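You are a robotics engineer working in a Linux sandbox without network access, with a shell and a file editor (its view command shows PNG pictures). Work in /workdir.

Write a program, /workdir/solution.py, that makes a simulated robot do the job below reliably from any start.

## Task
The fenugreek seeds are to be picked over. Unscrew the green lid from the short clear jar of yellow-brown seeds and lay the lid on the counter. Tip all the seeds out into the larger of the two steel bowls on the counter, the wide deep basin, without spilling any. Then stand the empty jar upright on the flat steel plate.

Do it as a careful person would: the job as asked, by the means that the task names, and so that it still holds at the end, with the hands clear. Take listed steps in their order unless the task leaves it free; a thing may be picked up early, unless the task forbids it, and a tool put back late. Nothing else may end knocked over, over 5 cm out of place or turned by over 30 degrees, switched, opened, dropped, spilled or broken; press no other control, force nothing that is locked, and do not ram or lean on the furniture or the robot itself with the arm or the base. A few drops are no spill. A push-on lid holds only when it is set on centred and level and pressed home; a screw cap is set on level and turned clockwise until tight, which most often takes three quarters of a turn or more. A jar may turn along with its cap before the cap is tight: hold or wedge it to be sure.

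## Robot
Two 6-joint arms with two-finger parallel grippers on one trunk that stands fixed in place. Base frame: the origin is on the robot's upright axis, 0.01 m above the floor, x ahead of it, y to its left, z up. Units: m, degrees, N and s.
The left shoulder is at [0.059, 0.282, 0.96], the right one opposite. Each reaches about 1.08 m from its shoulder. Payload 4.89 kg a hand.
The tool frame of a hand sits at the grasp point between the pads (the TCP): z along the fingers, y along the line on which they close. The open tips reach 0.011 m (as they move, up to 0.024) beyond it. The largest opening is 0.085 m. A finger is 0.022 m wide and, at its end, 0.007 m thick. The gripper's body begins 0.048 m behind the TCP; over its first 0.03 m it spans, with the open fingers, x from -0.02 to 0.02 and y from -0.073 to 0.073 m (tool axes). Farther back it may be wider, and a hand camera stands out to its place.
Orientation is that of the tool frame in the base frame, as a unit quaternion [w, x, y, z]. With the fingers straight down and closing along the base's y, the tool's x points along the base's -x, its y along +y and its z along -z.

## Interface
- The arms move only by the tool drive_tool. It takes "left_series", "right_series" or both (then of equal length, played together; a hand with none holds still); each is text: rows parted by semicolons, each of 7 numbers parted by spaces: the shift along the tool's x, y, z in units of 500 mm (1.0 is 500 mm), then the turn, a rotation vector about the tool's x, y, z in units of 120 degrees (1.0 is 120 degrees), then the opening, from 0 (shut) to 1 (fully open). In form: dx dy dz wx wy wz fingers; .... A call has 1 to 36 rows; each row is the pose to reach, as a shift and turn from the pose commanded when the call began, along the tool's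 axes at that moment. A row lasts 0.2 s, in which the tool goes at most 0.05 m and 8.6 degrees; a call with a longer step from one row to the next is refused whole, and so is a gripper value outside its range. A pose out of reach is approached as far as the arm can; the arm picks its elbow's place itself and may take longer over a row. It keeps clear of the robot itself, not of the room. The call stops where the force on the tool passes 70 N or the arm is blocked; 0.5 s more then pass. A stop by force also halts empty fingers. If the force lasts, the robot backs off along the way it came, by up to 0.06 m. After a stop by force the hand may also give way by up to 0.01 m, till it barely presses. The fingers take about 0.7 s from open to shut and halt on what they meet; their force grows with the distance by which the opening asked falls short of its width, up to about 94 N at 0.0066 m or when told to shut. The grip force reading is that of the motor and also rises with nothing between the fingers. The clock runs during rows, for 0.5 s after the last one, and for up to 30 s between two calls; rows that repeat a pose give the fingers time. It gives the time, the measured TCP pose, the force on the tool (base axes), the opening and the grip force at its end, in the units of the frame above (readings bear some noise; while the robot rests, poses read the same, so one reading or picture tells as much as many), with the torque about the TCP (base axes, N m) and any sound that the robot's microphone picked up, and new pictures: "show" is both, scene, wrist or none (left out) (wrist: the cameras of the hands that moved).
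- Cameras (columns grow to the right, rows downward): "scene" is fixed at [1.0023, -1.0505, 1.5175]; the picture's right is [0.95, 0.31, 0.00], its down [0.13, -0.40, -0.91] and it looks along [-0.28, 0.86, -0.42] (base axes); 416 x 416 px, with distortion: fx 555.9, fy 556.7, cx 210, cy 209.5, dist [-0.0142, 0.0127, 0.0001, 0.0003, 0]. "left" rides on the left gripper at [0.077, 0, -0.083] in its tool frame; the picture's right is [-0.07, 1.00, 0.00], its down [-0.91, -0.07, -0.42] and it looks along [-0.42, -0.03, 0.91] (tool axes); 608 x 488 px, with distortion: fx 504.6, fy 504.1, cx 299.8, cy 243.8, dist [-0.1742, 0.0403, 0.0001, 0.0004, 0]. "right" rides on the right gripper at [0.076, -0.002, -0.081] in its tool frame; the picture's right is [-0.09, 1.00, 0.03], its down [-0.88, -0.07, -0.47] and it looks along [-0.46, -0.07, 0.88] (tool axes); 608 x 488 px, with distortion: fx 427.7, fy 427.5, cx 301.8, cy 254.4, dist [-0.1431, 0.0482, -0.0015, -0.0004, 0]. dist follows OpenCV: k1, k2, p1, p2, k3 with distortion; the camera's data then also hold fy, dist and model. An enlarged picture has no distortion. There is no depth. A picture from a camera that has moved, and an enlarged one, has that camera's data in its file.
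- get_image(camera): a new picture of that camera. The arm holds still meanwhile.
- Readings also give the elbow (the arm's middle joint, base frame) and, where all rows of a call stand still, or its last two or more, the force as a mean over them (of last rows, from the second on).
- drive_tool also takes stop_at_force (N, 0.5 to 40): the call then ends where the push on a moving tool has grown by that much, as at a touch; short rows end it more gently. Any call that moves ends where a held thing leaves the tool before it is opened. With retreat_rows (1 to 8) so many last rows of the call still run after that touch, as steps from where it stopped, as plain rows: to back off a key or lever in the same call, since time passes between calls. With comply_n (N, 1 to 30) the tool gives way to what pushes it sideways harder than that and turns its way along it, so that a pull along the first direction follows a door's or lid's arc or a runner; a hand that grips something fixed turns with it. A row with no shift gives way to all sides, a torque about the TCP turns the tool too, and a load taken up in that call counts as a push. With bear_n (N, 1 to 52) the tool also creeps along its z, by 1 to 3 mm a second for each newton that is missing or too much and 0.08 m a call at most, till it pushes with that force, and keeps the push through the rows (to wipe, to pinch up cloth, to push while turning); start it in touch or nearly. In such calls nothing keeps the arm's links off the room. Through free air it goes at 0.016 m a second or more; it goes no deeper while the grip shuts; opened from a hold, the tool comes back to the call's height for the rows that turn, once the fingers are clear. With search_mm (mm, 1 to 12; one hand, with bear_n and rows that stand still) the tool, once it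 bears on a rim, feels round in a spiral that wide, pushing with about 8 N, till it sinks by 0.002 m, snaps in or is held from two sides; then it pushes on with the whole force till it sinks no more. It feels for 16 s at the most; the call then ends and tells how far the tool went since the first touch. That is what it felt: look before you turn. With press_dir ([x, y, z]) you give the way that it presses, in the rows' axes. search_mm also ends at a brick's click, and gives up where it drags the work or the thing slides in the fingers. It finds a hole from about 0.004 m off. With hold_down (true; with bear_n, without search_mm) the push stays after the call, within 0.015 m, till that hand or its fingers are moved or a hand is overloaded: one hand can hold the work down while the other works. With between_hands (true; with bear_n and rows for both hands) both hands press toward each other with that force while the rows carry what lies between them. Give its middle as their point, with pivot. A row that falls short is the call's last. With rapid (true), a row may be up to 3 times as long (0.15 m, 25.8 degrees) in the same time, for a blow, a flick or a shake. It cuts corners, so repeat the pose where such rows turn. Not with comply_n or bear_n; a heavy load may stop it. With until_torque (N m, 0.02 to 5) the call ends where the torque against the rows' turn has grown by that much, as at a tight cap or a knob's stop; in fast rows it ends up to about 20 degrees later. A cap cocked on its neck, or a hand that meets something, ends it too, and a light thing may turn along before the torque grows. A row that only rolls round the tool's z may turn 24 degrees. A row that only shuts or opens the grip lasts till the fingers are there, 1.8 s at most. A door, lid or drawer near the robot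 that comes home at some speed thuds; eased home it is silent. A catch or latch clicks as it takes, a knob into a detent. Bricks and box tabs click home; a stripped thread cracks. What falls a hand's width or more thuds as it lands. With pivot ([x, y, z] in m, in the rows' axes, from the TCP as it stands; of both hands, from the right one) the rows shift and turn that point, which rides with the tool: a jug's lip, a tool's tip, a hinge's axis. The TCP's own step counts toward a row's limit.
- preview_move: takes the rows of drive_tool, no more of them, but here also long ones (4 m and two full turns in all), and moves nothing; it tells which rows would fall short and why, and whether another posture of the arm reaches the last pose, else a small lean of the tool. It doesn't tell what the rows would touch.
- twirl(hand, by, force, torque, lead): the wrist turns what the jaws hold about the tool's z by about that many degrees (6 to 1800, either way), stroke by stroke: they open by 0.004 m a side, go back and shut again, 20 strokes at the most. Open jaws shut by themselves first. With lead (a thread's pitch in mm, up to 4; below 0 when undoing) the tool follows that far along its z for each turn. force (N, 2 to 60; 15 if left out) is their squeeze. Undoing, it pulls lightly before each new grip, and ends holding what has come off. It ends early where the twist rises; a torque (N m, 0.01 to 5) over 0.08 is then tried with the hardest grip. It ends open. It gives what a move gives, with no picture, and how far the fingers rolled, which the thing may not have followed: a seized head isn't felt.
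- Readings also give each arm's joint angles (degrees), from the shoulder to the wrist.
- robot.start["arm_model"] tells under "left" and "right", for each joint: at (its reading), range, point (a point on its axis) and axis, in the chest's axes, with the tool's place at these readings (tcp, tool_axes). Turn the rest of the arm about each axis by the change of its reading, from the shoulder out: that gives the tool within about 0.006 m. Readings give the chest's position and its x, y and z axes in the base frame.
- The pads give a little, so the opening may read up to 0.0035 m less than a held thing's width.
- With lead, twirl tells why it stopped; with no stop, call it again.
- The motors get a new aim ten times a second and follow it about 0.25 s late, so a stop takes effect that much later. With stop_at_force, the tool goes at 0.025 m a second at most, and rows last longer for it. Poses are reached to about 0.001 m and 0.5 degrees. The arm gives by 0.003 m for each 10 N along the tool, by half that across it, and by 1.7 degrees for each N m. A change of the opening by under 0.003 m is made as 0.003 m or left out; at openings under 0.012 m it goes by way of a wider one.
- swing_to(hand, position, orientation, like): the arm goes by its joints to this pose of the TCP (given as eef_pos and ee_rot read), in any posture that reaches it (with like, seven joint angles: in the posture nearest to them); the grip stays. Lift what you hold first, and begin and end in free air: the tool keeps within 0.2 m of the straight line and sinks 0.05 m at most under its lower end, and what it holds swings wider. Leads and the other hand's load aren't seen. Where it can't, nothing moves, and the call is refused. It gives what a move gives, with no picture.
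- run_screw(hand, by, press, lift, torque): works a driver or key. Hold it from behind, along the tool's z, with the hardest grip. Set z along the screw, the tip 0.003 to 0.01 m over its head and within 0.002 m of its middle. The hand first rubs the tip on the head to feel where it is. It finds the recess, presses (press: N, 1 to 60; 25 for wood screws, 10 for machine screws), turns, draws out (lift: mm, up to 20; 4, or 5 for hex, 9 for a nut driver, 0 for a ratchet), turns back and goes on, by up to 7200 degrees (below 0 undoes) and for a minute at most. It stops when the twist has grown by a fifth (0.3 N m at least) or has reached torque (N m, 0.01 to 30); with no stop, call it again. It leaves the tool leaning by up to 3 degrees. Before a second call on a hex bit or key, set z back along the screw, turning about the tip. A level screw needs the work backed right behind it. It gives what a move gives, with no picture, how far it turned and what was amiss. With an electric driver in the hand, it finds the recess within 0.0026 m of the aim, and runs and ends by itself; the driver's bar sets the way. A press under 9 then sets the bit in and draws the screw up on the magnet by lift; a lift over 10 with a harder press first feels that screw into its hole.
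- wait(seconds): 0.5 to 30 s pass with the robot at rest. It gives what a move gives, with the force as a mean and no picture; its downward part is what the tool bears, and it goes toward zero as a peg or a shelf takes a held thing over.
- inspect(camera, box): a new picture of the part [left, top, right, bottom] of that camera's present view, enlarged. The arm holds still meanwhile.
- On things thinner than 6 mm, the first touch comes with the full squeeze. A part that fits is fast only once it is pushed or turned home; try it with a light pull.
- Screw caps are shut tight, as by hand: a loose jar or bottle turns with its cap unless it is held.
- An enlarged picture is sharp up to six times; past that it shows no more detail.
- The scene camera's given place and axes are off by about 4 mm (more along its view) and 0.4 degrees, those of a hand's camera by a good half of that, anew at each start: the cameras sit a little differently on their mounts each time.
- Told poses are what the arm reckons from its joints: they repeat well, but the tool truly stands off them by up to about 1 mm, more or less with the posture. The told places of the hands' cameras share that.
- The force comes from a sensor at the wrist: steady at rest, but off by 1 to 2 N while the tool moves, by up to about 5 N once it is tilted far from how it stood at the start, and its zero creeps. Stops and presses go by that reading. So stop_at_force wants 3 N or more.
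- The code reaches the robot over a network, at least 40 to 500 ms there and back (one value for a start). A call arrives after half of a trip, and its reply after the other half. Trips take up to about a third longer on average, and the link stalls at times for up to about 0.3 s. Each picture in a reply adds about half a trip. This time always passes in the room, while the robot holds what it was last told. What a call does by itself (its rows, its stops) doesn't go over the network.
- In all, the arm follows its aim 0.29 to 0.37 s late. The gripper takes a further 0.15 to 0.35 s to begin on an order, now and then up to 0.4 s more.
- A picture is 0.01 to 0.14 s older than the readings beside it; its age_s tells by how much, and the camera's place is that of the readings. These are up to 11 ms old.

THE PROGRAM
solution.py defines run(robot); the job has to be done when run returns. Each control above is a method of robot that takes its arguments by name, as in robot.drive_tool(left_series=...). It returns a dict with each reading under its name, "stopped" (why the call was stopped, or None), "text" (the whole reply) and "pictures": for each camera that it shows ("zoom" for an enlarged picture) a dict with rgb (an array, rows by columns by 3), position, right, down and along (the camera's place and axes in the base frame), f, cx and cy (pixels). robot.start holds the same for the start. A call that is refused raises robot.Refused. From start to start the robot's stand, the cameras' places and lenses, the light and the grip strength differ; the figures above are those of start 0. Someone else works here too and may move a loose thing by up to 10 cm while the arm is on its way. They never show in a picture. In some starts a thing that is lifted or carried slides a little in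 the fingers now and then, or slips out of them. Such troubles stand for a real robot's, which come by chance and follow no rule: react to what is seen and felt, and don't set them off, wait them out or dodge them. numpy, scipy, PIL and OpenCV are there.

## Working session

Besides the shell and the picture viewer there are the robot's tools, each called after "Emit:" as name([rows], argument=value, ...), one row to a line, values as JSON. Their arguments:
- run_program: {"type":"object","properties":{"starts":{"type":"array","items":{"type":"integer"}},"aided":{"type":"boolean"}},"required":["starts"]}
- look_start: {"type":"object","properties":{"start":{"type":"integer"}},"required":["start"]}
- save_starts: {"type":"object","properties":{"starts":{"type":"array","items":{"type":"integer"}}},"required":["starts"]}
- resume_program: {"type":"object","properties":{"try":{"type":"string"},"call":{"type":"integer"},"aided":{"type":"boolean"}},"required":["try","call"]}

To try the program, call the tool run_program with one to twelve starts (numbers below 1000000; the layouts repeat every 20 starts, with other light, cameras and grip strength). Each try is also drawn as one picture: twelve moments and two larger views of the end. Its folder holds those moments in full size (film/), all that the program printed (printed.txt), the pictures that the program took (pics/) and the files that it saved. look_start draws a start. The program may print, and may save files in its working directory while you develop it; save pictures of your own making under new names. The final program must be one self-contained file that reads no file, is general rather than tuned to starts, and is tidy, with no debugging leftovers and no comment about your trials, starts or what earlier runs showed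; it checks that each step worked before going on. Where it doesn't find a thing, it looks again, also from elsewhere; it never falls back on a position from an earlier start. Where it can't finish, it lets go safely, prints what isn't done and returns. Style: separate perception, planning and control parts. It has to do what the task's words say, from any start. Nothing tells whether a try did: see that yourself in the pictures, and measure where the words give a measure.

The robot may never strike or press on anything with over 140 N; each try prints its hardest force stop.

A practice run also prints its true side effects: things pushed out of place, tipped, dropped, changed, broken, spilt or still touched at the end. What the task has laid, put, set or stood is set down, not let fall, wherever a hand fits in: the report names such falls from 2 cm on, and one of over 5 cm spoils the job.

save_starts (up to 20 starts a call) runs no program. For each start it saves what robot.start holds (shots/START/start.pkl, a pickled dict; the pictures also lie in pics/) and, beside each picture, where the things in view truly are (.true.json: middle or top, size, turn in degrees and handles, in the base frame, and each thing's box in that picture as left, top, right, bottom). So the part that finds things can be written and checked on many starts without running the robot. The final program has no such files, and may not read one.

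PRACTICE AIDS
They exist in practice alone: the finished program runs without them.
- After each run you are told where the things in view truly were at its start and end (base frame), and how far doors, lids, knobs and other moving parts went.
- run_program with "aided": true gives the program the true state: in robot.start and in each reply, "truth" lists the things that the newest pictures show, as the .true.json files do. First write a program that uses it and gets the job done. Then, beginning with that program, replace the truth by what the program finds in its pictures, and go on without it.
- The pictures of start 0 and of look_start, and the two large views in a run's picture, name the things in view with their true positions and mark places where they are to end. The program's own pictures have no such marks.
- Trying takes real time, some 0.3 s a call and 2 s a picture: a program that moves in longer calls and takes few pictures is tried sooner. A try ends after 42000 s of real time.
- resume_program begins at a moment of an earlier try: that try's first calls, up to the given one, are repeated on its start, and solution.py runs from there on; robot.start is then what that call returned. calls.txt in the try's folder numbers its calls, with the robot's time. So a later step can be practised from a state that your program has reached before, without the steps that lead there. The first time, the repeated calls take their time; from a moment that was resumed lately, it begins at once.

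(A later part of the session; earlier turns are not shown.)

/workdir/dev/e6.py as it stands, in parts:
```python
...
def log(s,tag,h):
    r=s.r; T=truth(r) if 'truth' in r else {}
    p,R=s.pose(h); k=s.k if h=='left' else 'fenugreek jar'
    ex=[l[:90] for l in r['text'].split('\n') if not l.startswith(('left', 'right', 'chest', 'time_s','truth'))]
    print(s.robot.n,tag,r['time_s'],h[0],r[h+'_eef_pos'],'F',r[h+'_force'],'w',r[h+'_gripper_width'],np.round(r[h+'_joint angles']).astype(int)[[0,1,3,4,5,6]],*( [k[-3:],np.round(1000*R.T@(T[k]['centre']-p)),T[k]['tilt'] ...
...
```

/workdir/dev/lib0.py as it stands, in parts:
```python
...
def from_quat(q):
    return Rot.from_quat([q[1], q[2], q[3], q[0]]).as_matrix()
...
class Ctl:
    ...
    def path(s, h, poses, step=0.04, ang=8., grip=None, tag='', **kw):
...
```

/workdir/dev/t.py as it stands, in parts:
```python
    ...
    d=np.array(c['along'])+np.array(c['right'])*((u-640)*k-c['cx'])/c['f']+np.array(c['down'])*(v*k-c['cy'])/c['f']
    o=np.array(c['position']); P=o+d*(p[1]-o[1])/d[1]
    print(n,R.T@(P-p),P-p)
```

View /workdir/dev/a.png

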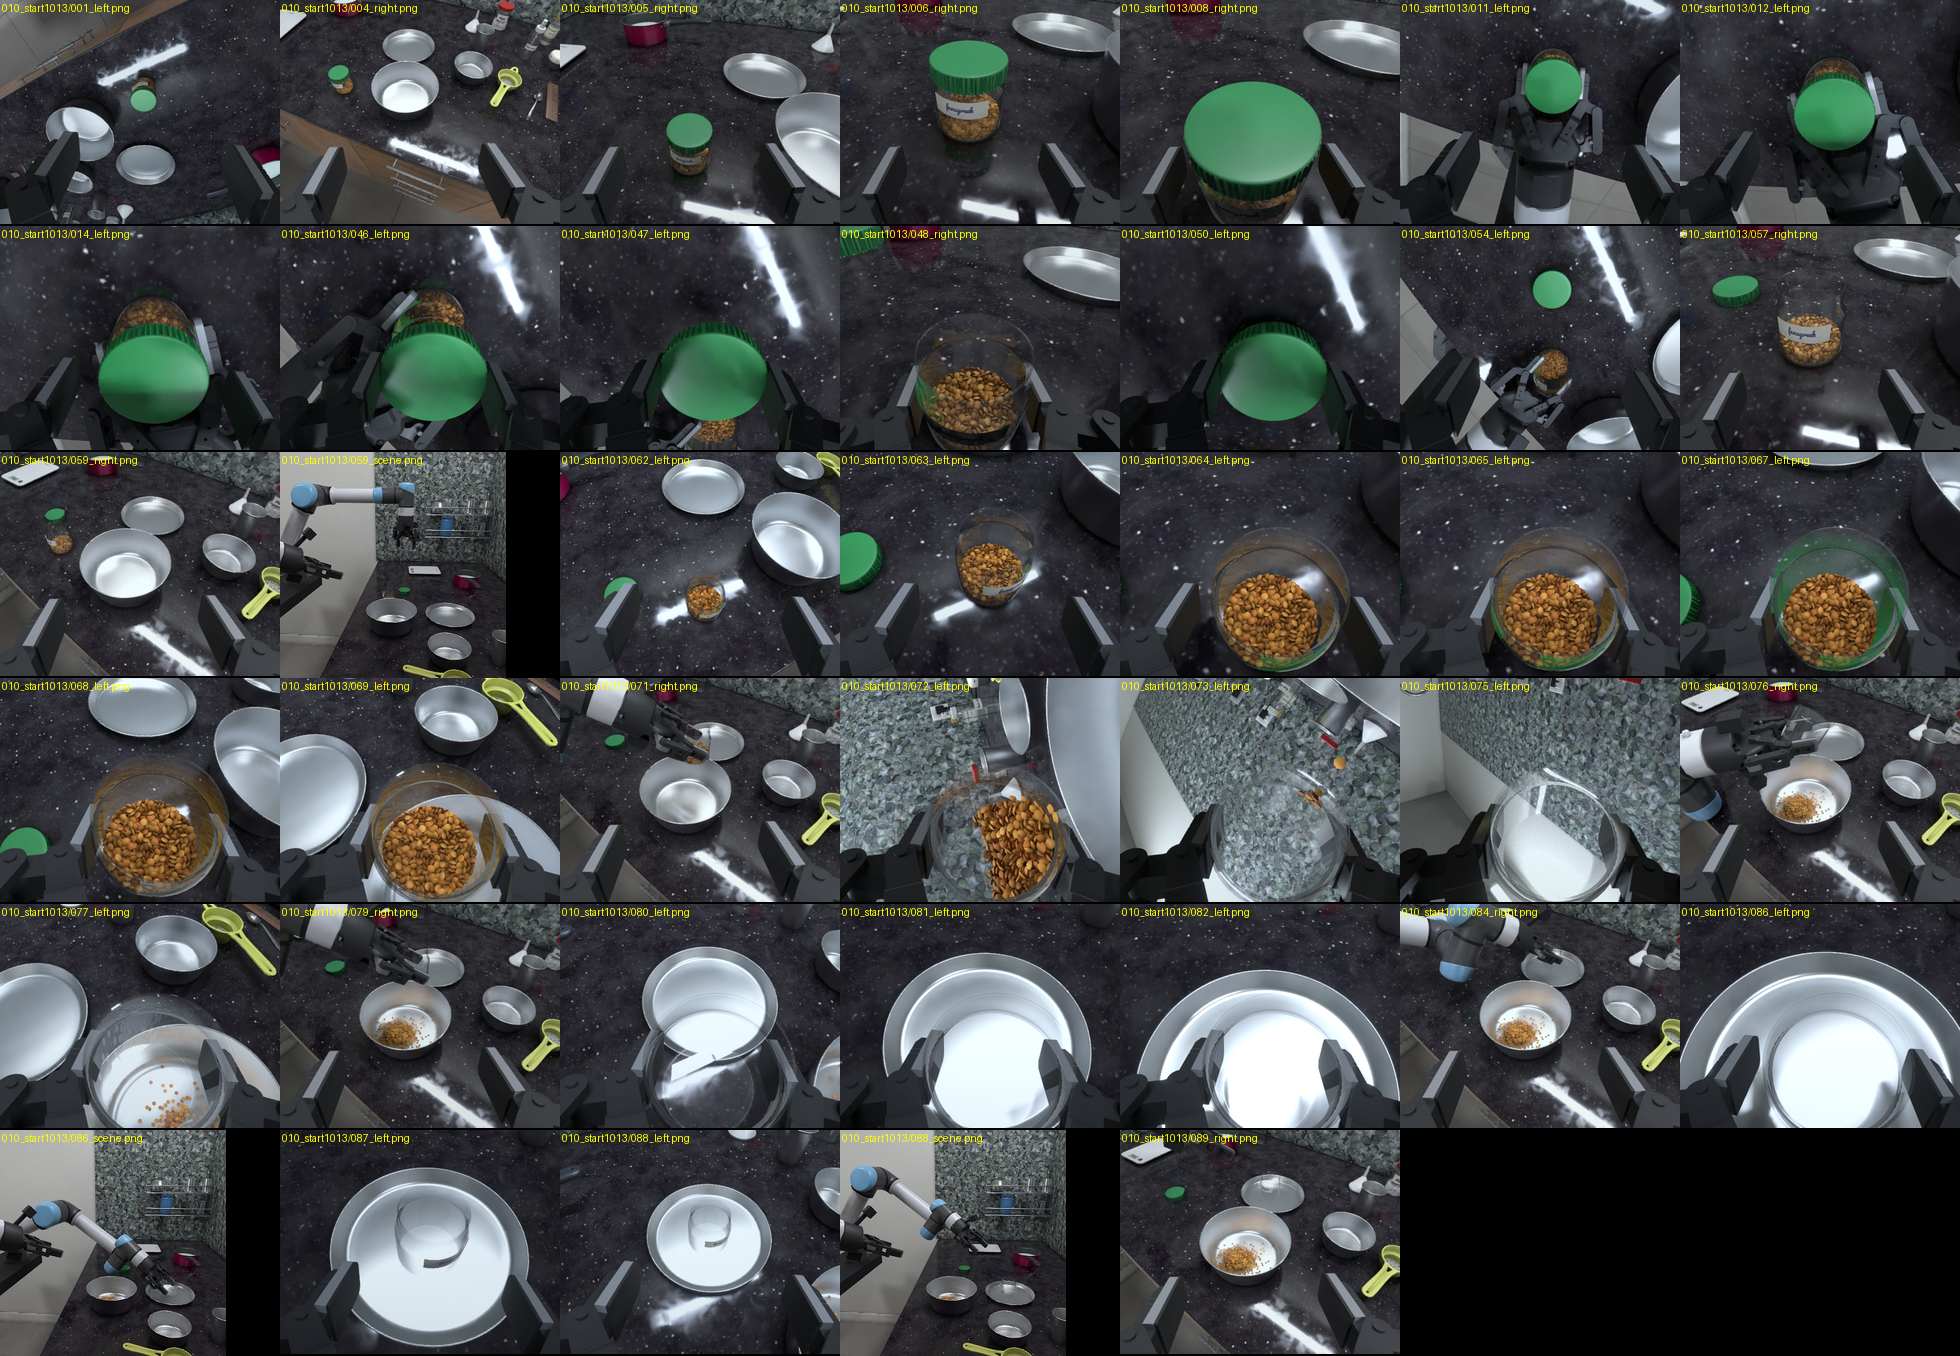

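```bash
cd /workdir; mkdir -p src; cat > src/a_head.py <<'E'
"""Open the jar of fenugreek seeds, tip them into the basin and stand the jar on the plate.

The right hand holds the jar on the counter while the left one unscrews the lid and lays it
down. The left hand then takes the jar from the side, pours, and sets it on the plate, while
the right hand's camera watches. Lengths are in metres and angles in degrees, in the base frame.
"""
from dataclasses import dataclass, replace
from itertools import combinations, product

import cv2
import numpy as np
from scipy import ndimage
from scipy.optimize import least_squares
from scipy.spatial.transform import Rotation

UP = np.array([0.0, 0.0, 1.0])

# The jar's shape, in radii of its lid.
LID_HEIGHT = 0.50
JAR_RADIUS = 1.035
MOUTH_RADIUS = 0.92
HEAP_RADIUS = 0.92


class Trouble(Exception):
    """A step cannot be finished."""


# ======================================================================================
# Geometry
# ======================================================================================

def unit(vector):
    vector = np.asarray(vector, float)
    return vector / np.maximum(np.linalg.norm(vector, axis=-1, keepdims=True), 1e-12)


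def distance(a, b):
    return np.linalg.norm(np.subtract(a, b), axis=-1)


def turn(axis, angle):
    return cv2.Rodrigues(unit(axis) * np.radians(angle))[0]


def turn_vector(rotation):
    return Rotation.from_matrix(rotation).as_rotvec(degrees=True)


def heading(azimuth):
    return turn(UP, azimuth)[:, 0]


def azimuth_of(vector):
    return float(np.degrees(np.arctan2(vector[1], vector[0])))


def wrapped(angle):
    return (angle + 180) % 360 - 180


def ring(count):
    angles = np.linspace(0, 2 * np.pi, count, endpoint=False)
    return np.c_[np.cos(angles), np.sin(angles)]


def at_height(xy, z):
    xy = np.asarray(xy, float)[..., :2]
    return np.concatenate([xy, np.full(xy.shape[:-1] + (1,), z)], axis=-1)


def aim(azimuth, pitch, roll=0.0):
    """Tool axes with the fingers toward azimuth and pitched down; unrolled, the camera is on top."""
    level = np.array([[0.0, 0.0, 1.0], [0.0, -1.0, 0.0], [1.0, 0.0, 0.0]])
    return turn(UP, azimuth) @ turn([0, 1, 0], pitch) @ level @ turn(UP, roll)


@dataclass(frozen=True, eq=False)
class Pose:
    position: np.ndarray
    axes: np.ndarray

    def shifted(self, shift):
        return Pose(self.position + shift, self.axes)

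    def at_height(self, z):
        return Pose(at_height(self.position, z), self.axes)

    def to_base(self, points):
        return np.asarray(points) @ self.axes.T + self.position

    def to_tool(self, points):
        return (np.asarray(points) - self.position) @ self.axes


@dataclass(frozen=True, eq=False)
class Cylinder:
    """An upright round thing."""
    xy: np.ndarray
    radius: float
    foot: float
    top: float

    @property
    def height(self):
        return self.top - self.foot

    @property
    def middle(self):
        return at_height(self.xy, (self.foot + self.top) / 2)

    def standing_at(self, xy, foot):
        return Cylinder(np.array(xy[:2]), self.radius, foot, foot + self.height)

    def edges(self):
        circle = self.xy + self.radius * ring(24)
        return np.r_[at_height(circle, self.foot), at_height(circle, self.top)]


E
cat > src/b_see.py <<'E'
# ======================================================================================
# Perception
# ======================================================================================

class View:
    """A picture with its camera and, for a hand's camera, that hand's pose and opening."""

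    def __init__(self, picture, tool=None, opening=0.0):
        self.rgb = white_balanced(np.asarray(picture["rgb"], np.float32))
        self.grey = self.rgb.mean(axis=2)
        self.size = np.array(self.grey.shape[::-1])
        self.origin = np.array(picture["position"], float)
        self.axes = np.array([picture[key] for key in ("right", "down", "along")], float)
        self.focal = np.array([picture["f"], picture.get("fy", picture["f"])], float)
        self.centre = np.array([picture["cx"], picture["cy"]], float)
        self.dist = np.array(picture.get("dist", np.zeros(5)), float)
        self.tool, self.opening = tool, opening

    def _distorted(self, xy):
        k1, k2, p1, p2, k3 = self.dist
        x, y = xy[..., 0], xy[..., 1]
        r2 = x * x + y * y
        gain = 1 + r2 * (k1 + r2 * (k2 + r2 * k3))
        return np.stack([x * gain + 2 * p1 * x * y + p2 * (r2 + 2 * x * x),
                         y * gain + 2 * p2 * x * y + p1 * (r2 + 2 * y * y)], axis=-1)

    def rays(self, pixels):
        seen = (np.asarray(pixels, float) - self.centre) / self.focal
        xy = seen.copy()
        for _ in range(10):
            xy += seen - self._distorted(xy)
        return unit(at_height(xy, 1.0) @ self.axes)

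    def on_level(self, pixels, z):
        """Where the pixels' rays meet the level z; rays that miss it end up far away."""
        rays = self.rays(pixels)
        return self.origin[:2] + rays[..., :2] * (z - self.origin[2]) / np.minimum(rays[..., 2:], -1e-3)

    def project(self, points):
        """The points' pixels, and which of them lie in the picture."""
        local = (np.asarray(points) - self.origin) @ self.axes.T
        xy = local[..., :2] / np.maximum(local[..., 2:], 1e-3)
        pixels = self._distorted(np.clip(xy, -1.1, 1.1)) * self.focal + self.centre
        inside = ((pixels >= 0) & (pixels <= self.size - 1) & (np.abs(xy) < 1.1)).all(axis=-1)
        return pixels, inside & (local[..., 2] > 0.01)

    def unobstructed(self, pixels):
        """Which pixels are off the picture's border and off the camera's own fingers."""
        free = ((pixels > 2) & (pixels < self.size - 3)).all(axis=-1)
        if self.tool is None:
            return free
        start, rays = self.tool.to_tool(self.origin), self.rays(pixels) @ self.tool.axes + 1e-9
        pad = self.opening / 2 - 0.004
        boxes = [([-0.015, pad, -0.03], [0.015, pad + 0.022, 0.022]),
                 ([-0.023, pad, -0.06], [0.023, 0.078, -0.016])]
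        for box, side in product(boxes, (1, -1)):
            reach = (np.array(box) * [1, side, 1] - start) / rays[..., None, :]
            free &= reach.min(axis=-2).max(axis=-1) > reach.max(axis=-2).min(axis=-1)
        return free

    def sample(self, image, points):
        """The image's values at a grid of points, and which of these lie in the picture."""
        pixels, inside = self.project(points)
        return cv2.remap(image, pixels.astype(np.float32), None, cv2.INTER_LINEAR,
                         borderMode=cv2.BORDER_REPLICATE), inside

    def covered_by(self, points):
        """Mask of the pixels inside the outline of the points."""
        mask = np.zeros(self.grey.shape, np.uint8)
        cv2.fillConvexPoly(mask, cv2.convexHull(self.project(points)[0].astype(np.int32)), 1)
        return mask > 0

    def pixel_size(self, point):
        return distance(point, self.origin) / self.focal[0]


def white_balanced(rgb):
    pixels = rgb[::4, ::4].reshape(-1, 3)
    high, low = pixels.max(axis=1), pixels.min(axis=1)
    neutral = pixels[(low > 0.65 * high) & (low > 20) & (high < 245)]
    if len(neutral) < 100:
        return rgb
    return rgb / np.median(neutral / neutral.mean(axis=1, keepdims=True), axis=0)


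def greenness(view):
    """Strength of the lid's colour at each pixel, zero for other colours."""
    red, green, blue = cv2.split(cv2.GaussianBlur(view.rgb, (0, 0), 1.0))
    strength = green - red
    return strength * ((strength > np.maximum(0.17 * green, 12)) & (green - blue > 0.3 * strength))


def seediness(view):
    """Strength of the seeds' yellow-brown at each pixel, zero for other colours."""
    red, green, blue = cv2.split(cv2.GaussianBlur(view.rgb, (0, 0), 1.0))
    strength = red - blue
    hue = (green - blue) / np.maximum(strength, 1)
    return strength * ((strength > np.maximum(0.4 * red, 16)) & (hue > 0.35) & (hue < 0.88))


@dataclass(frozen=True, eq=False)
class Blob:
    view: View
    centre: np.ndarray
    area: float
    outline: np.ndarray

    def radius_at(self, point):
        """Radius of a ball at that point that looks as large as the blob."""
        slant = self.view.rays(self.centre) @ self.view.axes[2]
        return np.sqrt(self.area * slant ** 3 / np.pi) * self.view.pixel_size(point)


def find_blobs(view, strength, faint, gap):
    """Patches of one colour, without their fainter mirror images; gaps in pixels are bridged."""
    labels, count = ndimage.label(cv2.dilate(strength, np.ones((9, 9))) > 0)
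    mask = np.zeros(strength.shape, np.uint8)
    for index, box in enumerate(ndimage.find_objects(labels, count), 1):
        part = strength[box] * (labels[box] == index)
        mask[box] |= part > faint * np.percentile(part[part > 0], 80)
    mask = cv2.morphologyEx(mask, cv2.MORPH_OPEN, np.ones((3, 3)))
    mask = cv2.morphologyEx(mask, cv2.MORPH_CLOSE, cv2.getStructuringElement(cv2.MORPH_ELLIPSE, (gap, gap)))
    blobs = []
    for contour in cv2.findContours(mask, cv2.RETR_EXTERNAL, cv2.CHAIN_APPROX_NONE)[0]:
        moments = cv2.moments(contour)
        outline = contour[::max(1, len(contour) // 150), 0].astype(float)
        outline = outline[view.unobstructed(outline)]
        if moments["m00"] > 60 and len(outline) > 15:
            centre = np.array([moments["m10"], moments["m01"]]) / moments["m00"]
            blobs.append(Blob(view, centre, moments["m00"], outline))
    return blobs


def green_blobs(view):
    return find_blobs(view, greenness(view), faint=0.2, gap=5)


def outline_errors(cylinder, blob):
    """By how many pixels each point of the blob's outline lies outside the cylinder's outline."""
    view = blob.view
    low, high = view.on_level(blob.outline, cylinder.foot), view.on_level(blob.outline, cylinder.top)
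    span = high - low
    share = ((cylinder.xy - low) * span).sum(axis=1) / ((span * span).sum(axis=1) + 1e-12)
    offset = low + np.clip(share, 0, 1)[:, None] * span - cylinder.xy
    slope = (span * unit(offset)).sum(axis=1) / cylinder.height
    miss = (np.linalg.norm(offset, axis=1) - cylinder.radius) / np.hypot(1, slope)
    return miss / view.pixel_size(cylinder.middle)


def fit_outlines(blobs, build, guess, slack):
    """The cylinder build(parameters) that fits the blobs, and the share of outline that it explains."""
    def errors(parameters):
        return np.concatenate([outline_errors(build(parameters), blob) for blob in blobs])

    rough = least_squares(errors, guess, loss="soft_l1", f_scale=2 * slack, x_scale=0.01, max_nfev=25)
    fine = least_squares(errors, rough.x, loss="cauchy", f_scale=slack, x_scale=0.01, max_nfev=25)
    return build(fine.x), np.mean(np.abs(fine.fun) < 2.5 * slack)


def crossing(origins, rays):
    """The point nearest to all the rays, and its greatest distance from one of them."""
    across = [np.eye(3) - np.outer(ray, ray) for ray in rays]
    point = np.linalg.lstsq(sum(across), sum(a @ o for a, o in zip(across, origins)), rcond=None)[0]
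    return point, max(np.linalg.norm(a @ (point - o)) for a, o in zip(across, origins))


def in_workspace(point):
    return 0.3 < point[0] < 1.3 and abs(point[1]) < 0.75 and 0.6 < point[2] < 1.2


def lid_shape(x, y, top, radius):
    return Cylinder(np.array([x, y]), radius, top - LID_HEIGHT * radius, top)


def find_lid(views, radius=None):
    """The green lid, placed and sized from two or more views; None if they agree on none."""
    blobs = [green_blobs(view) for view in views]
    best = []
    for pair in (pair for lists in combinations(blobs, 2) for pair in product(*lists)):
        point, miss = crossing([b.view.origin for b in pair], [b.view.rays(b.centre) for b in pair])
        size = max(blob.radius_at(point) for blob in pair)
        if miss > 0.012 or not in_workspace(point) or not 0.02 < size < 0.048:
            continue
        agreeing = [blob for blob in sum(blobs, []) if blob.radius_at(point) > 0.7 * size and
                    distance(blob.view.project(point)[0], blob.centre) * blob.view.pixel_size(point) < 0.02]
        if len(agreeing) > max(len(best), 1):
            best, guess = agreeing, [*point, size]
    if not best:
        return None
    if radius is None:
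        lid, share = fit_outlines(best, lambda p: lid_shape(*p), guess, slack=2.0)
    else:
        lid, share = fit_outlines(best, lambda p: lid_shape(*p, radius), guess[:3], slack=2.0)
    return lid if share > 0.55 and 0.022 < lid.radius < 0.04 else None


def follow_lid(view, lid):
    """Where one view shows a lid of known size and height, near its last place; else None."""
    for blob in sorted(green_blobs(view), key=lambda blob: -blob.area):
        xy = view.on_level(blob.centre, lid.middle[2])
        if distance(xy, lid.xy) < 0.2 and 0.7 < blob.radius_at(at_height(xy, lid.top)) / lid.radius < 1.35:
            found, share = fit_outlines([blob], lambda p: replace(lid, xy=p), xy,
                                        slack=max(2.0, 0.0008 / view.pixel_size(lid.middle)))
            if share > 0.55:
                return found
    return None


def follow_seeds(views, jar):
    """Where the views show the open jar, told by the heap of seeds in it; else None."""
    radius = jar.radius * HEAP_RADIUS / JAR_RADIUS
    level = jar.foot + 0.25 * jar.height
    heaps = []
    for view in views:
        gap = int(0.012 / view.pixel_size(jar.middle)) | 1
        fitting = [(blob, xy) for blob in find_blobs(view, seediness(view), faint=0.4, gap=gap)
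                   for xy in [view.on_level(blob.centre, level)]
                   if distance(xy, jar.xy) < 0.16 and 0.6 < blob.radius_at(at_height(xy, level)) / radius < 1.6]
        if fitting:
            heaps.append(min(fitting, key=lambda heap: distance(heap[1], jar.xy)))
    if not heaps:
        return None

    def build(p):
        return Cylinder(p[:2], radius, jar.foot + 0.004, jar.foot + np.clip(p[2], 0.01, 0.85 * jar.height))

    blobs = [blob for blob, xy in heaps if distance(xy, heaps[0][1]) < 0.03]
    heap, share = fit_outlines(blobs, build, [*heaps[0][1], 0.45 * jar.height],
                               slack=max(2.0, 0.0015 / blobs[0].view.pixel_size(jar.middle)))
    return replace(jar, xy=heap.xy) if share > 0.5 else None


def seed_area(view, outline_points):
    """The area that seeds cover within the outline of these points."""
    seeds = (seediness(view) > 30) & view.covered_by(outline_points)
    pixels = cv2.morphologyEx(seeds.astype(np.uint8), cv2.MORPH_OPEN, np.ones((3, 3))).sum()
    return pixels * view.pixel_size(outline_points.mean(axis=0)) ** 2


def level_edges(view, z):
    """The picture's edges cast on the level z, with their normals toward the brighter side."""
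    image = cv2.GaussianBlur(np.log(view.grey + 25), (0, 0), 1.2) * 400
    dx, dy = cv2.Sobel(image, cv2.CV_32F, 1, 0), cv2.Sobel(image, cv2.CV_32F, 0, 1)
    edges = cv2.Canny(dx.astype(np.int16), dy.astype(np.int16), 110, 260, L2gradient=True)
    _, labels, stats, _ = cv2.connectedComponentsWithStats(edges)
    rows, columns = np.nonzero((edges > 0) & (stats[:, 2:4].max(axis=1) > 18)[labels])
    pixels = np.c_[columns, rows].astype(float)
    gradient = unit(np.c_[dx[rows, columns], dy[rows, columns]])
    points = view.on_level(pixels, z)
    along = view.on_level(pixels + gradient[:, ::-1] * [1, -1], z) - points
    normals = unit(along[:, ::-1] * [1, -1])
    normals *= np.sign((normals * (view.on_level(pixels + gradient, z) - points)).sum(axis=1))[:, None]
    keep = view.unobstructed(pixels) & (distance(points, [0.8, 0.0]) < 0.7)
    return points[keep], normals[keep], np.minimum(np.linalg.norm(along[keep], axis=1), 0.004)


def refine_circle(points, normals, centre, radius):
    """The circle through the edges near a guess, with the share of it that they cover."""
    for band in (0.008, 0.005, 0.003, 0.0025):
        facing = (unit(centre - points) * normals).sum(axis=1) > 0.93
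        near = points[facing & (np.abs(distance(points, centre) - radius) < band)]
        if len(near) < 30:
            return centre, radius, 0.0
        solution = np.linalg.lstsq(at_height(2 * near, 1.0), (near * near).sum(axis=1), rcond=None)[0]
        centre = solution[:2]
        radius = distance(near, centre).mean()
    sectors = np.floor(np.arctan2(*(near - centre).T) / (2 * np.pi) * 48)
    return centre, radius, len(np.unique(sectors)) / 48


def find_circles(view, z, smallest, largest):
    """Level circles, bright inside, as they appear on the level z: (centre, radius, coverage)."""
    points, normals, lengths = level_edges(view, z)
    if len(points) < 30:
        return []
    cell = 0.004
    corner = points.min(axis=0) - largest - cell
    shape = tuple(((points.max(axis=0) + largest - corner) / cell).astype(int) + 2)
    radii = np.arange(smallest, largest, 0.003)
    votes = np.zeros((len(radii),) + shape, np.float32)
    for layer, radius in zip(votes, radii):
        cells = ((points + radius * normals - corner) / cell).astype(int)
        np.add.at(layer, tuple(cells.T), lengths / (2 * np.pi * radius))
        layer[:] = cv2.GaussianBlur(layer, (0, 0), 1.0)
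    peaks = np.argwhere((votes == ndimage.maximum_filter(votes, (3, 5, 5))) & (votes > 0.012))
    circles = []
    for layer, *cells in sorted(peaks, key=lambda peak: -votes[tuple(peak)])[:25]:
        centre, radius, coverage = refine_circle(points, normals, corner + (np.array(cells) + 0.5) * cell, radii[layer])
        known = any(distance(centre, c) + abs(radius - r) < 0.005 for c, r, _ in circles)
        if coverage > 0.42 and smallest < radius < largest and not known:
            circles.append((centre, radius, coverage))
    return circles


def find_vessels(views, counter):
    """Round steel things whose rims show in two views or more, widest first."""
    level = counter + 0.04
    cones = [[(view.origin, unit(at_height(centre, level) - view.origin), radius / (view.origin[2] - level), coverage)
              for centre, radius, coverage in find_circles(view, level, 0.045, 0.15)] for view in views]
    rims = []
    for group in (group for count in (2, 3) for lists in combinations(cones, count) for group in product(*lists)):
        origins, rays, spreads, coverages = map(np.array, zip(*group))
        point, miss = crossing(origins, rays)
        radii = spreads * (origins[:, 2] - point[2])
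        apart = (rays @ rays.T).min() < np.cos(np.radians(15))
        if apart and miss < 0.008 and np.ptp(radii) < 0.005 and -0.005 < point[2] - counter < 0.15:
            rims.append((coverages.sum() + 30 * radii.mean(), Cylinder(point[:2], radii.mean(), counter, point[2])))
    vessels = []
    for _, rim in sorted(rims, key=lambda rim: -rim[0]):
        if all(distance(rim.xy, other.xy) > 0.7 * (rim.radius + other.radius) for other in vessels):
            vessels.append(rim)
    return sorted(vessels, key=lambda vessel: -vessel.radius)


def basin_and_plate(vessels):
    """The widest deep vessel and the widest flat one; None for one that is missing."""
    wide = [vessel for vessel in vessels if vessel.radius > 0.08]
    return (next((vessel for vessel in wide if vessel.height > 0.5 * vessel.radius), None),
            next((vessel for vessel in wide if vessel.height < 0.38 * vessel.radius), None))


def follow_vessel(view, vessel):
    """Where one view shows a rim of known size and height, near its last place; else None."""
    circles = [(coverage, centre) for centre, radius, coverage
               in find_circles(view, vessel.top, vessel.radius - 0.012, vessel.radius + 0.012)
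               if abs(radius - vessel.radius) < 0.005 and distance(centre, vessel.xy) < 0.15]
    return replace(vessel, xy=max(circles, key=lambda circle: circle[0])[1]) if circles else None


def square_grid(centre, half_width, cell):
    steps = np.arange(-half_width, half_width + cell / 2, cell)
    return np.stack(np.meshgrid(steps, steps, indexing="ij"), axis=-1) + centre


def find_counter(views, lid):
    """The level under the lid on which the counter's speckles match in two views; else None."""
    grid = square_grid(lid.xy, 0.13, 0.0013)
    speckles = []
    for view in views:
        blur = 0.0012 / view.pixel_size(lid.middle)
        image = np.log(view.grey + 10)
        speckles.append(np.clip(cv2.GaussianBlur(image, (0, 0), blur) - cv2.GaussianBlur(image, (0, 0), 3 * blur),
                                -0.1, 0.1))
    levels = lid.top - np.arange(0.045, 0.12, 0.001)
    scores = []
    for z in levels:
        (a, in_a), (b, in_b) = (view.sample(image, at_height(grid, z)) for view, image in zip(views, speckles))
        both = in_a & in_b
        scores.append(unit(a[both]) @ unit(b[both]))
    return levels[np.argmax(scores)] if max(scores) > np.median(scores) + 0.1 else None


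E
cat > dev/load.py <<'E'
import glob,json,pickle,os,time,sys
from PIL import Image
for f in sorted(glob.glob('/workdir/src/[a-c]_*.py')): exec(open(f).read())
np.set_printoptions(precision=1,suppress=True,linewidth=200)
def fq(q): return Rotation.from_quat([q[1],q[2],q[3],q[0]]).as_matrix()
class Run:
    """pictures of a run, in order, with readings and truth"""
    def __init__(s,d):
        s.d=d; s.L=pickle.load(open(d+'/log.pkl','rb')); s.items=[]; s.T0={}
        fs=[f for f in sorted(glob.glob(d+'/pics/*.png')) if '/000_' not in f]
        groups={}
        for f in fs: groups.setdefault(os.path.basename(f)[:3],[]).append(f)
        groups=list(groups.values()); state={}; T={}
        for n,name,kw,r in s.L:
            state={**state,**r}; T={**T,**{t['name']:t for t in r.get('truth',[])}}
            for k,t in T.items(): s.T0.setdefault(k,t)
            if name in('get_image','inspect') or kw.get('show'):
                for f in groups.pop(0): s.items.append((f,state,T))
    def view(s,i):
        f,st,T=s.items[i]; return mkview(f,st)
def mkview(f,st=None):
    p=json.load(open(f[:-4]+'.json')); p['rgb']=np.array(Image.open(f).convert('RGB')); h=f[:-4].split('_')[-1]
    if st and h in('left','right'): return View(p,Pose(np.array(st[h+'_eef_pos']),fq(st[h+'_ee_rot'])),st[h+'_gripper_width'])
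    return View(p)
def cyl(t): return Cylinder(np.array(t['centre'][:2]),t['size'][0]/2,*t['foot_top_z'])
def err(a,b): return None if a is None else np.r_[a.xy-b.xy,a.top-b.top,a.radius-b.radius]*1000
E
cat > dev/t1.py <<'E'
exec(open('/workdir/dev/load.py').read())
for d in sorted(glob.glob('runs/009_*')+glob.glob('runs/010_*')):
    R=Run(d); T=R.T0; V=[R.view(i) for i in range(8)]; S=mkview(d+'/pics/000_scene.png')
    L=cyl(T['jar lid']); z0=T['fenugreek jar']['foot_top_z'][0]
    t=time.time(); a=find_lid([V[0],V[1],S]); t1=time.time()-t
    b=find_lid([V[2],V[3]]); c=find_lid([V[5],V[6]])
    t=time.time(); zc=[find_counter(v,a) for v in ([V[0],V[1]],[V[1],V[2]],[V[2],V[3]])]; t2=time.time()-t
    t=time.time(); vs=find_vessels([V[0],V[1],S],z0); t3=time.time()-t; B,P=basin_and_plate(vs)
    print(d[5:],err(a,L),err(b,L),err(c,L),[None if z is None else round((z-z0)*1000) for z in zc],'|',len(vs),err(B,cyl(T['steel basin'])),err(P,cyl(T['steel plate'])),'%.1f %.1f %.1f'%(t1,t2/3,t3))
E
python3 dev/t1.py
```

```text
009_start26 [ 1.9 -3.7 -0.8  0.7] [ 2.5 -3.  -2.5  0.4] [ 1.2  0.3 -0.9  0.7] [None, -3, -2] | 3 [ 0.9 -3.4  1.5  3.3] [ 2.  -4.3 -1.4  4.2] 0.1 0.4 0.4
009_start31 [-0.3  0.6  1.5 -0.1] [ 1.5  3.6 -3.8  0.3] [ 0.7  0.8 -1.8  0. ] [0, -3, -3] | 4 [-4.1 -0.2  1.8  1.5] [-7.8 -1.1  2.2  1.2] 0.1 0.4 0.4
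010_start100 [ 0.5 -2.2  2.2  0.3] [ 3.  -3.3 -0.4  0.2] [-2.5  1.3 -2.3  0.2] [-1, 0, -1] | 3 [ 0.4 -1.   4.8  2.2] [-2.1 -0.9  4.5  2.4] 0.1 0.4 0.4
010_start1013 [-0.6  1.7  0.3  0.2] [ 3.1  1.5 -0.6  0. ] [ 2.7 -5.3 -1.9 -0. ] [-1, -2, 0] | 3 [-0.6  1.3  1.3  2.6] [-1.   0.  -1.   2.9] 0.1 0.5 0.5
010_start1116 [0.1 4.8 0.3 0.3] [3.2 2.8 0.6 0.3] [ 3.3 -3.  -1.2 -0.1] [-3, 1, 0] | 3 [-0.9  4.   0.   2.9] [ 0.6  4.6 -2.8  3.3] 0.1 0.5 0.4
010_start1219 [ 3.6 -0.  -1.5  0.1] [ 5.5 -1.1 -2.7  0.1] [-0.1 -0.8 -1.6 -0.7] [-1, -1, -2] | 3 [ 2.2 -2.5 -1.7  2.9] [ 2.6 -1.8 -2.8  3.3] 0.1 0.5 0.4
010_start201 [-2.8  0.3  1.9  0.3] [ 0.4 -0.2 -1.4  0.2] [-1.5  1.4 -4.5  0.4] [1, 2, 0] | 4 [-1.7  1.9  1.2  2.7] [-3.7  0.9  0.3  2.2] 0.1 0.4 0.5
010_start302 [ 1.1 -1.4  0.3  0.3] [ 1.9 -1.  -1.   0. ] [-0.3 -2.   2.3  0.1] [-1, 0, 0] | 3 [-4.3  0.3  2.7  2.8] [-5.2 -0.4  2.3  2.6] 0.1 0.4 0.4
010_start403 [-3.5  1.7  5.2  0.3] [2.6 2.1 1.2 0.5] [-0.4  1.7 -5.7  1. ] [None, 4, 1] | 3 [-2.   2.5  4.2  3. ] [-5.9  3.2  3.2  2.1] 0.1 0.5 0.4
010_start504 [ 0.4  0.8 -0.5  0.6] [-1.1 -2.2  1.5  0.1] [ 0.4 -1.  -1.6  0.8] [-5, 2, 2] | 3 [ 5.8  1.6 -3.3  3.9] [ 4.2  1.4 -3.7  3.5] 0.1 0.5 0.5
010_start605 [ 1.  -2.6 -1.9  0.4] [ 7.6  0.5 -6.4  0.8] [-0.2  3.4 -3.7  0.3] [None, -6, None] | 3 [-3.7 -2.7  2.5  1.9] [-7.9 -0.7  0.8  2. ] 0.1 0.5 0.4
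010_start707 [ 0.7 -0.4 -1.5  0. ] [ 0.4 -1.7 -1.4 -0. ] [-0.   0.3 -3.4  0.4] [-4, -3, -1] | 3 [ 1.4  0.4 -2.   2.7] [ 2.1  0.1 -2.7  3. ] 0.1 0.5 0.5
010_start808 [-1.7 -2.3  2.2 -0.1] [ 4.1  1.8 -3.5  0.2] [-1.9  2.6 -6.3  0.6] [3, -2, -4] | 3 [ 0.8  0.6 -2.3  1.9] [ 0.8  0.3 -3.4  2.1] 0.1 0.5 0.4
010_start910 [ 0.2 -0.1  1.4 -0.1] [ 2.2  0.5 -1.3 -0.1] [ 0.3 -2.  -1.2 -0.1] [-1, 0, -1] | 3 [ 0.4  1.  -0.1  3.4] [ 0.5 -0.5  0.1  3.7] 0.1 0.4 0.4
```

```bash
cd /workdir && ls . src dev runs | head -120 && cat src/a_head.py
```

```text
.:
dev
pics
runs
shots
solution.py
src
start0

dev:
a.png
e1.py
e2.py
e3.py
e4.py
e5.py
e6.py
k1.py
lib0.py
load.py
m.py
ov.py
ov_left0.png
ov_left1.png
ov_right0.png
ov_right1.png
ov_scene0.png
ov_scene1.png
slip.py
slip2.py
t.py
t1.py

runs:
002_start0
003_start0
004_start0
005_start1
005_start10
005_start11
005_start16
005_start2
005_start3
005_start4
005_start5
005_start6
005_start7
005_start8
005_start9
006_start5
007_start1
007_start10
007_start11
007_start12
007_start16
007_start2
007_start3
007_start4
007_start6
007_start7
007_start8
007_start9
008_start1
009_start26
009_start31
010_start100
010_start1013
010_start1116
010_start1219
010_start201
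010_start302
010_start403
010_start504
010_start605
010_start707
010_start808
010_start910

src:
a_head.py
b_see.py
"""Open the jar of fenugreek seeds, tip them into the basin and stand the jar on the plate.

The right hand holds the jar on the counter while the left one unscrews the lid and lays it
down. The left hand then takes the jar from the side, pours, and sets it on the plate, while
the right hand's camera watches. Lengths are in metres and angles in degrees, in the base frame.
"""
from dataclasses import dataclass, replace
from itertools import combinations, product

import cv2
import numpy as np
from scipy import ndimage
from scipy.optimize import least_squares
from scipy.spatial.transform import Rotation

UP = np.array([0.0, 0.0, 1.0])

# The jar's shape, in radii of its lid.
LID_HEIGHT = 0.50
JAR_RADIUS = 1.035
MOUTH_RADIUS = 0.92
HEAP_RADIUS = 0.92


class Trouble(Exception):
    """A step cannot be finished."""


# ======================================================================================
# Geometry
# ======================================================================================

def unit(vector):
    vector = np.asarray(vector, float)
    return vector / np.maximum(np.linalg.norm(vector, axis=-1, keepdims=True), 1e-12)


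def distance(a, b):
    return np.linalg.norm(np.subtract(a, b), axis=-1)


def turn(axis, angle):
    return cv2.Rodrigues(unit(axis) * np.radians(angle))[0]


def turn_vector(rotation):
    return Rotation.from_matrix(rotation).as_rotvec(degrees=True)


def heading(azimuth):
    return turn(UP, azimuth)[:, 0]


def azimuth_of(vector):
    return float(np.degrees(np.arctan2(vector[1], vector[0])))


def wrapped(angle):
    return (angle + 180) % 360 - 180


def ring(count):
    angles = np.linspace(0, 2 * np.pi, count, endpoint=False)
    return np.c_[np.cos(angles), np.sin(angles)]


def at_height(xy, z):
    xy = np.asarray(xy, float)[..., :2]
    return np.concatenate([xy, np.full(xy.shape[:-1] + (1,), z)], axis=-1)


def aim(azimuth, pitch, roll=0.0):
    """Tool axes with the fingers toward azimuth and pitched down; unrolled, the camera is on top."""
    level = np.array([[0.0, 0.0, 1.0], [0.0, -1.0, 0.0], [1.0, 0.0, 0.0]])
    return turn(UP, azimuth) @ turn([0, 1, 0], pitch) @ level @ turn(UP, roll)


@dataclass(frozen=True, eq=False)
class Pose:
    position: np.ndarray
    axes: np.ndarray

    def shifted(self, shift):
        return Pose(self.position + shift, self.axes)

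    def at_height(self, z):
        return Pose(at_height(self.position, z), self.axes)

    def to_base(self, points):
        return np.asarray(points) @ self.axes.T + self.position

    def to_tool(self, points):
        return (np.asarray(points) - self.position) @ self.axes


@dataclass(frozen=True, eq=False)
class Cylinder:
    """An upright round thing."""
    xy: np.ndarray
    radius: float
    foot: float
    top: float

    @property
    def height(self):
        return self.top - self.foot

    @property
    def middle(self):
        return at_height(self.xy, (self.foot + self.top) / 2)

    def standing_at(self, xy, foot):
        return Cylinder(np.array(xy[:2]), self.radius, foot, foot + self.height)

    def edges(self):
        circle = self.xy + self.radius * ring(24)
        return np.r_[at_height(circle, self.foot), at_height(circle, self.top)]
```

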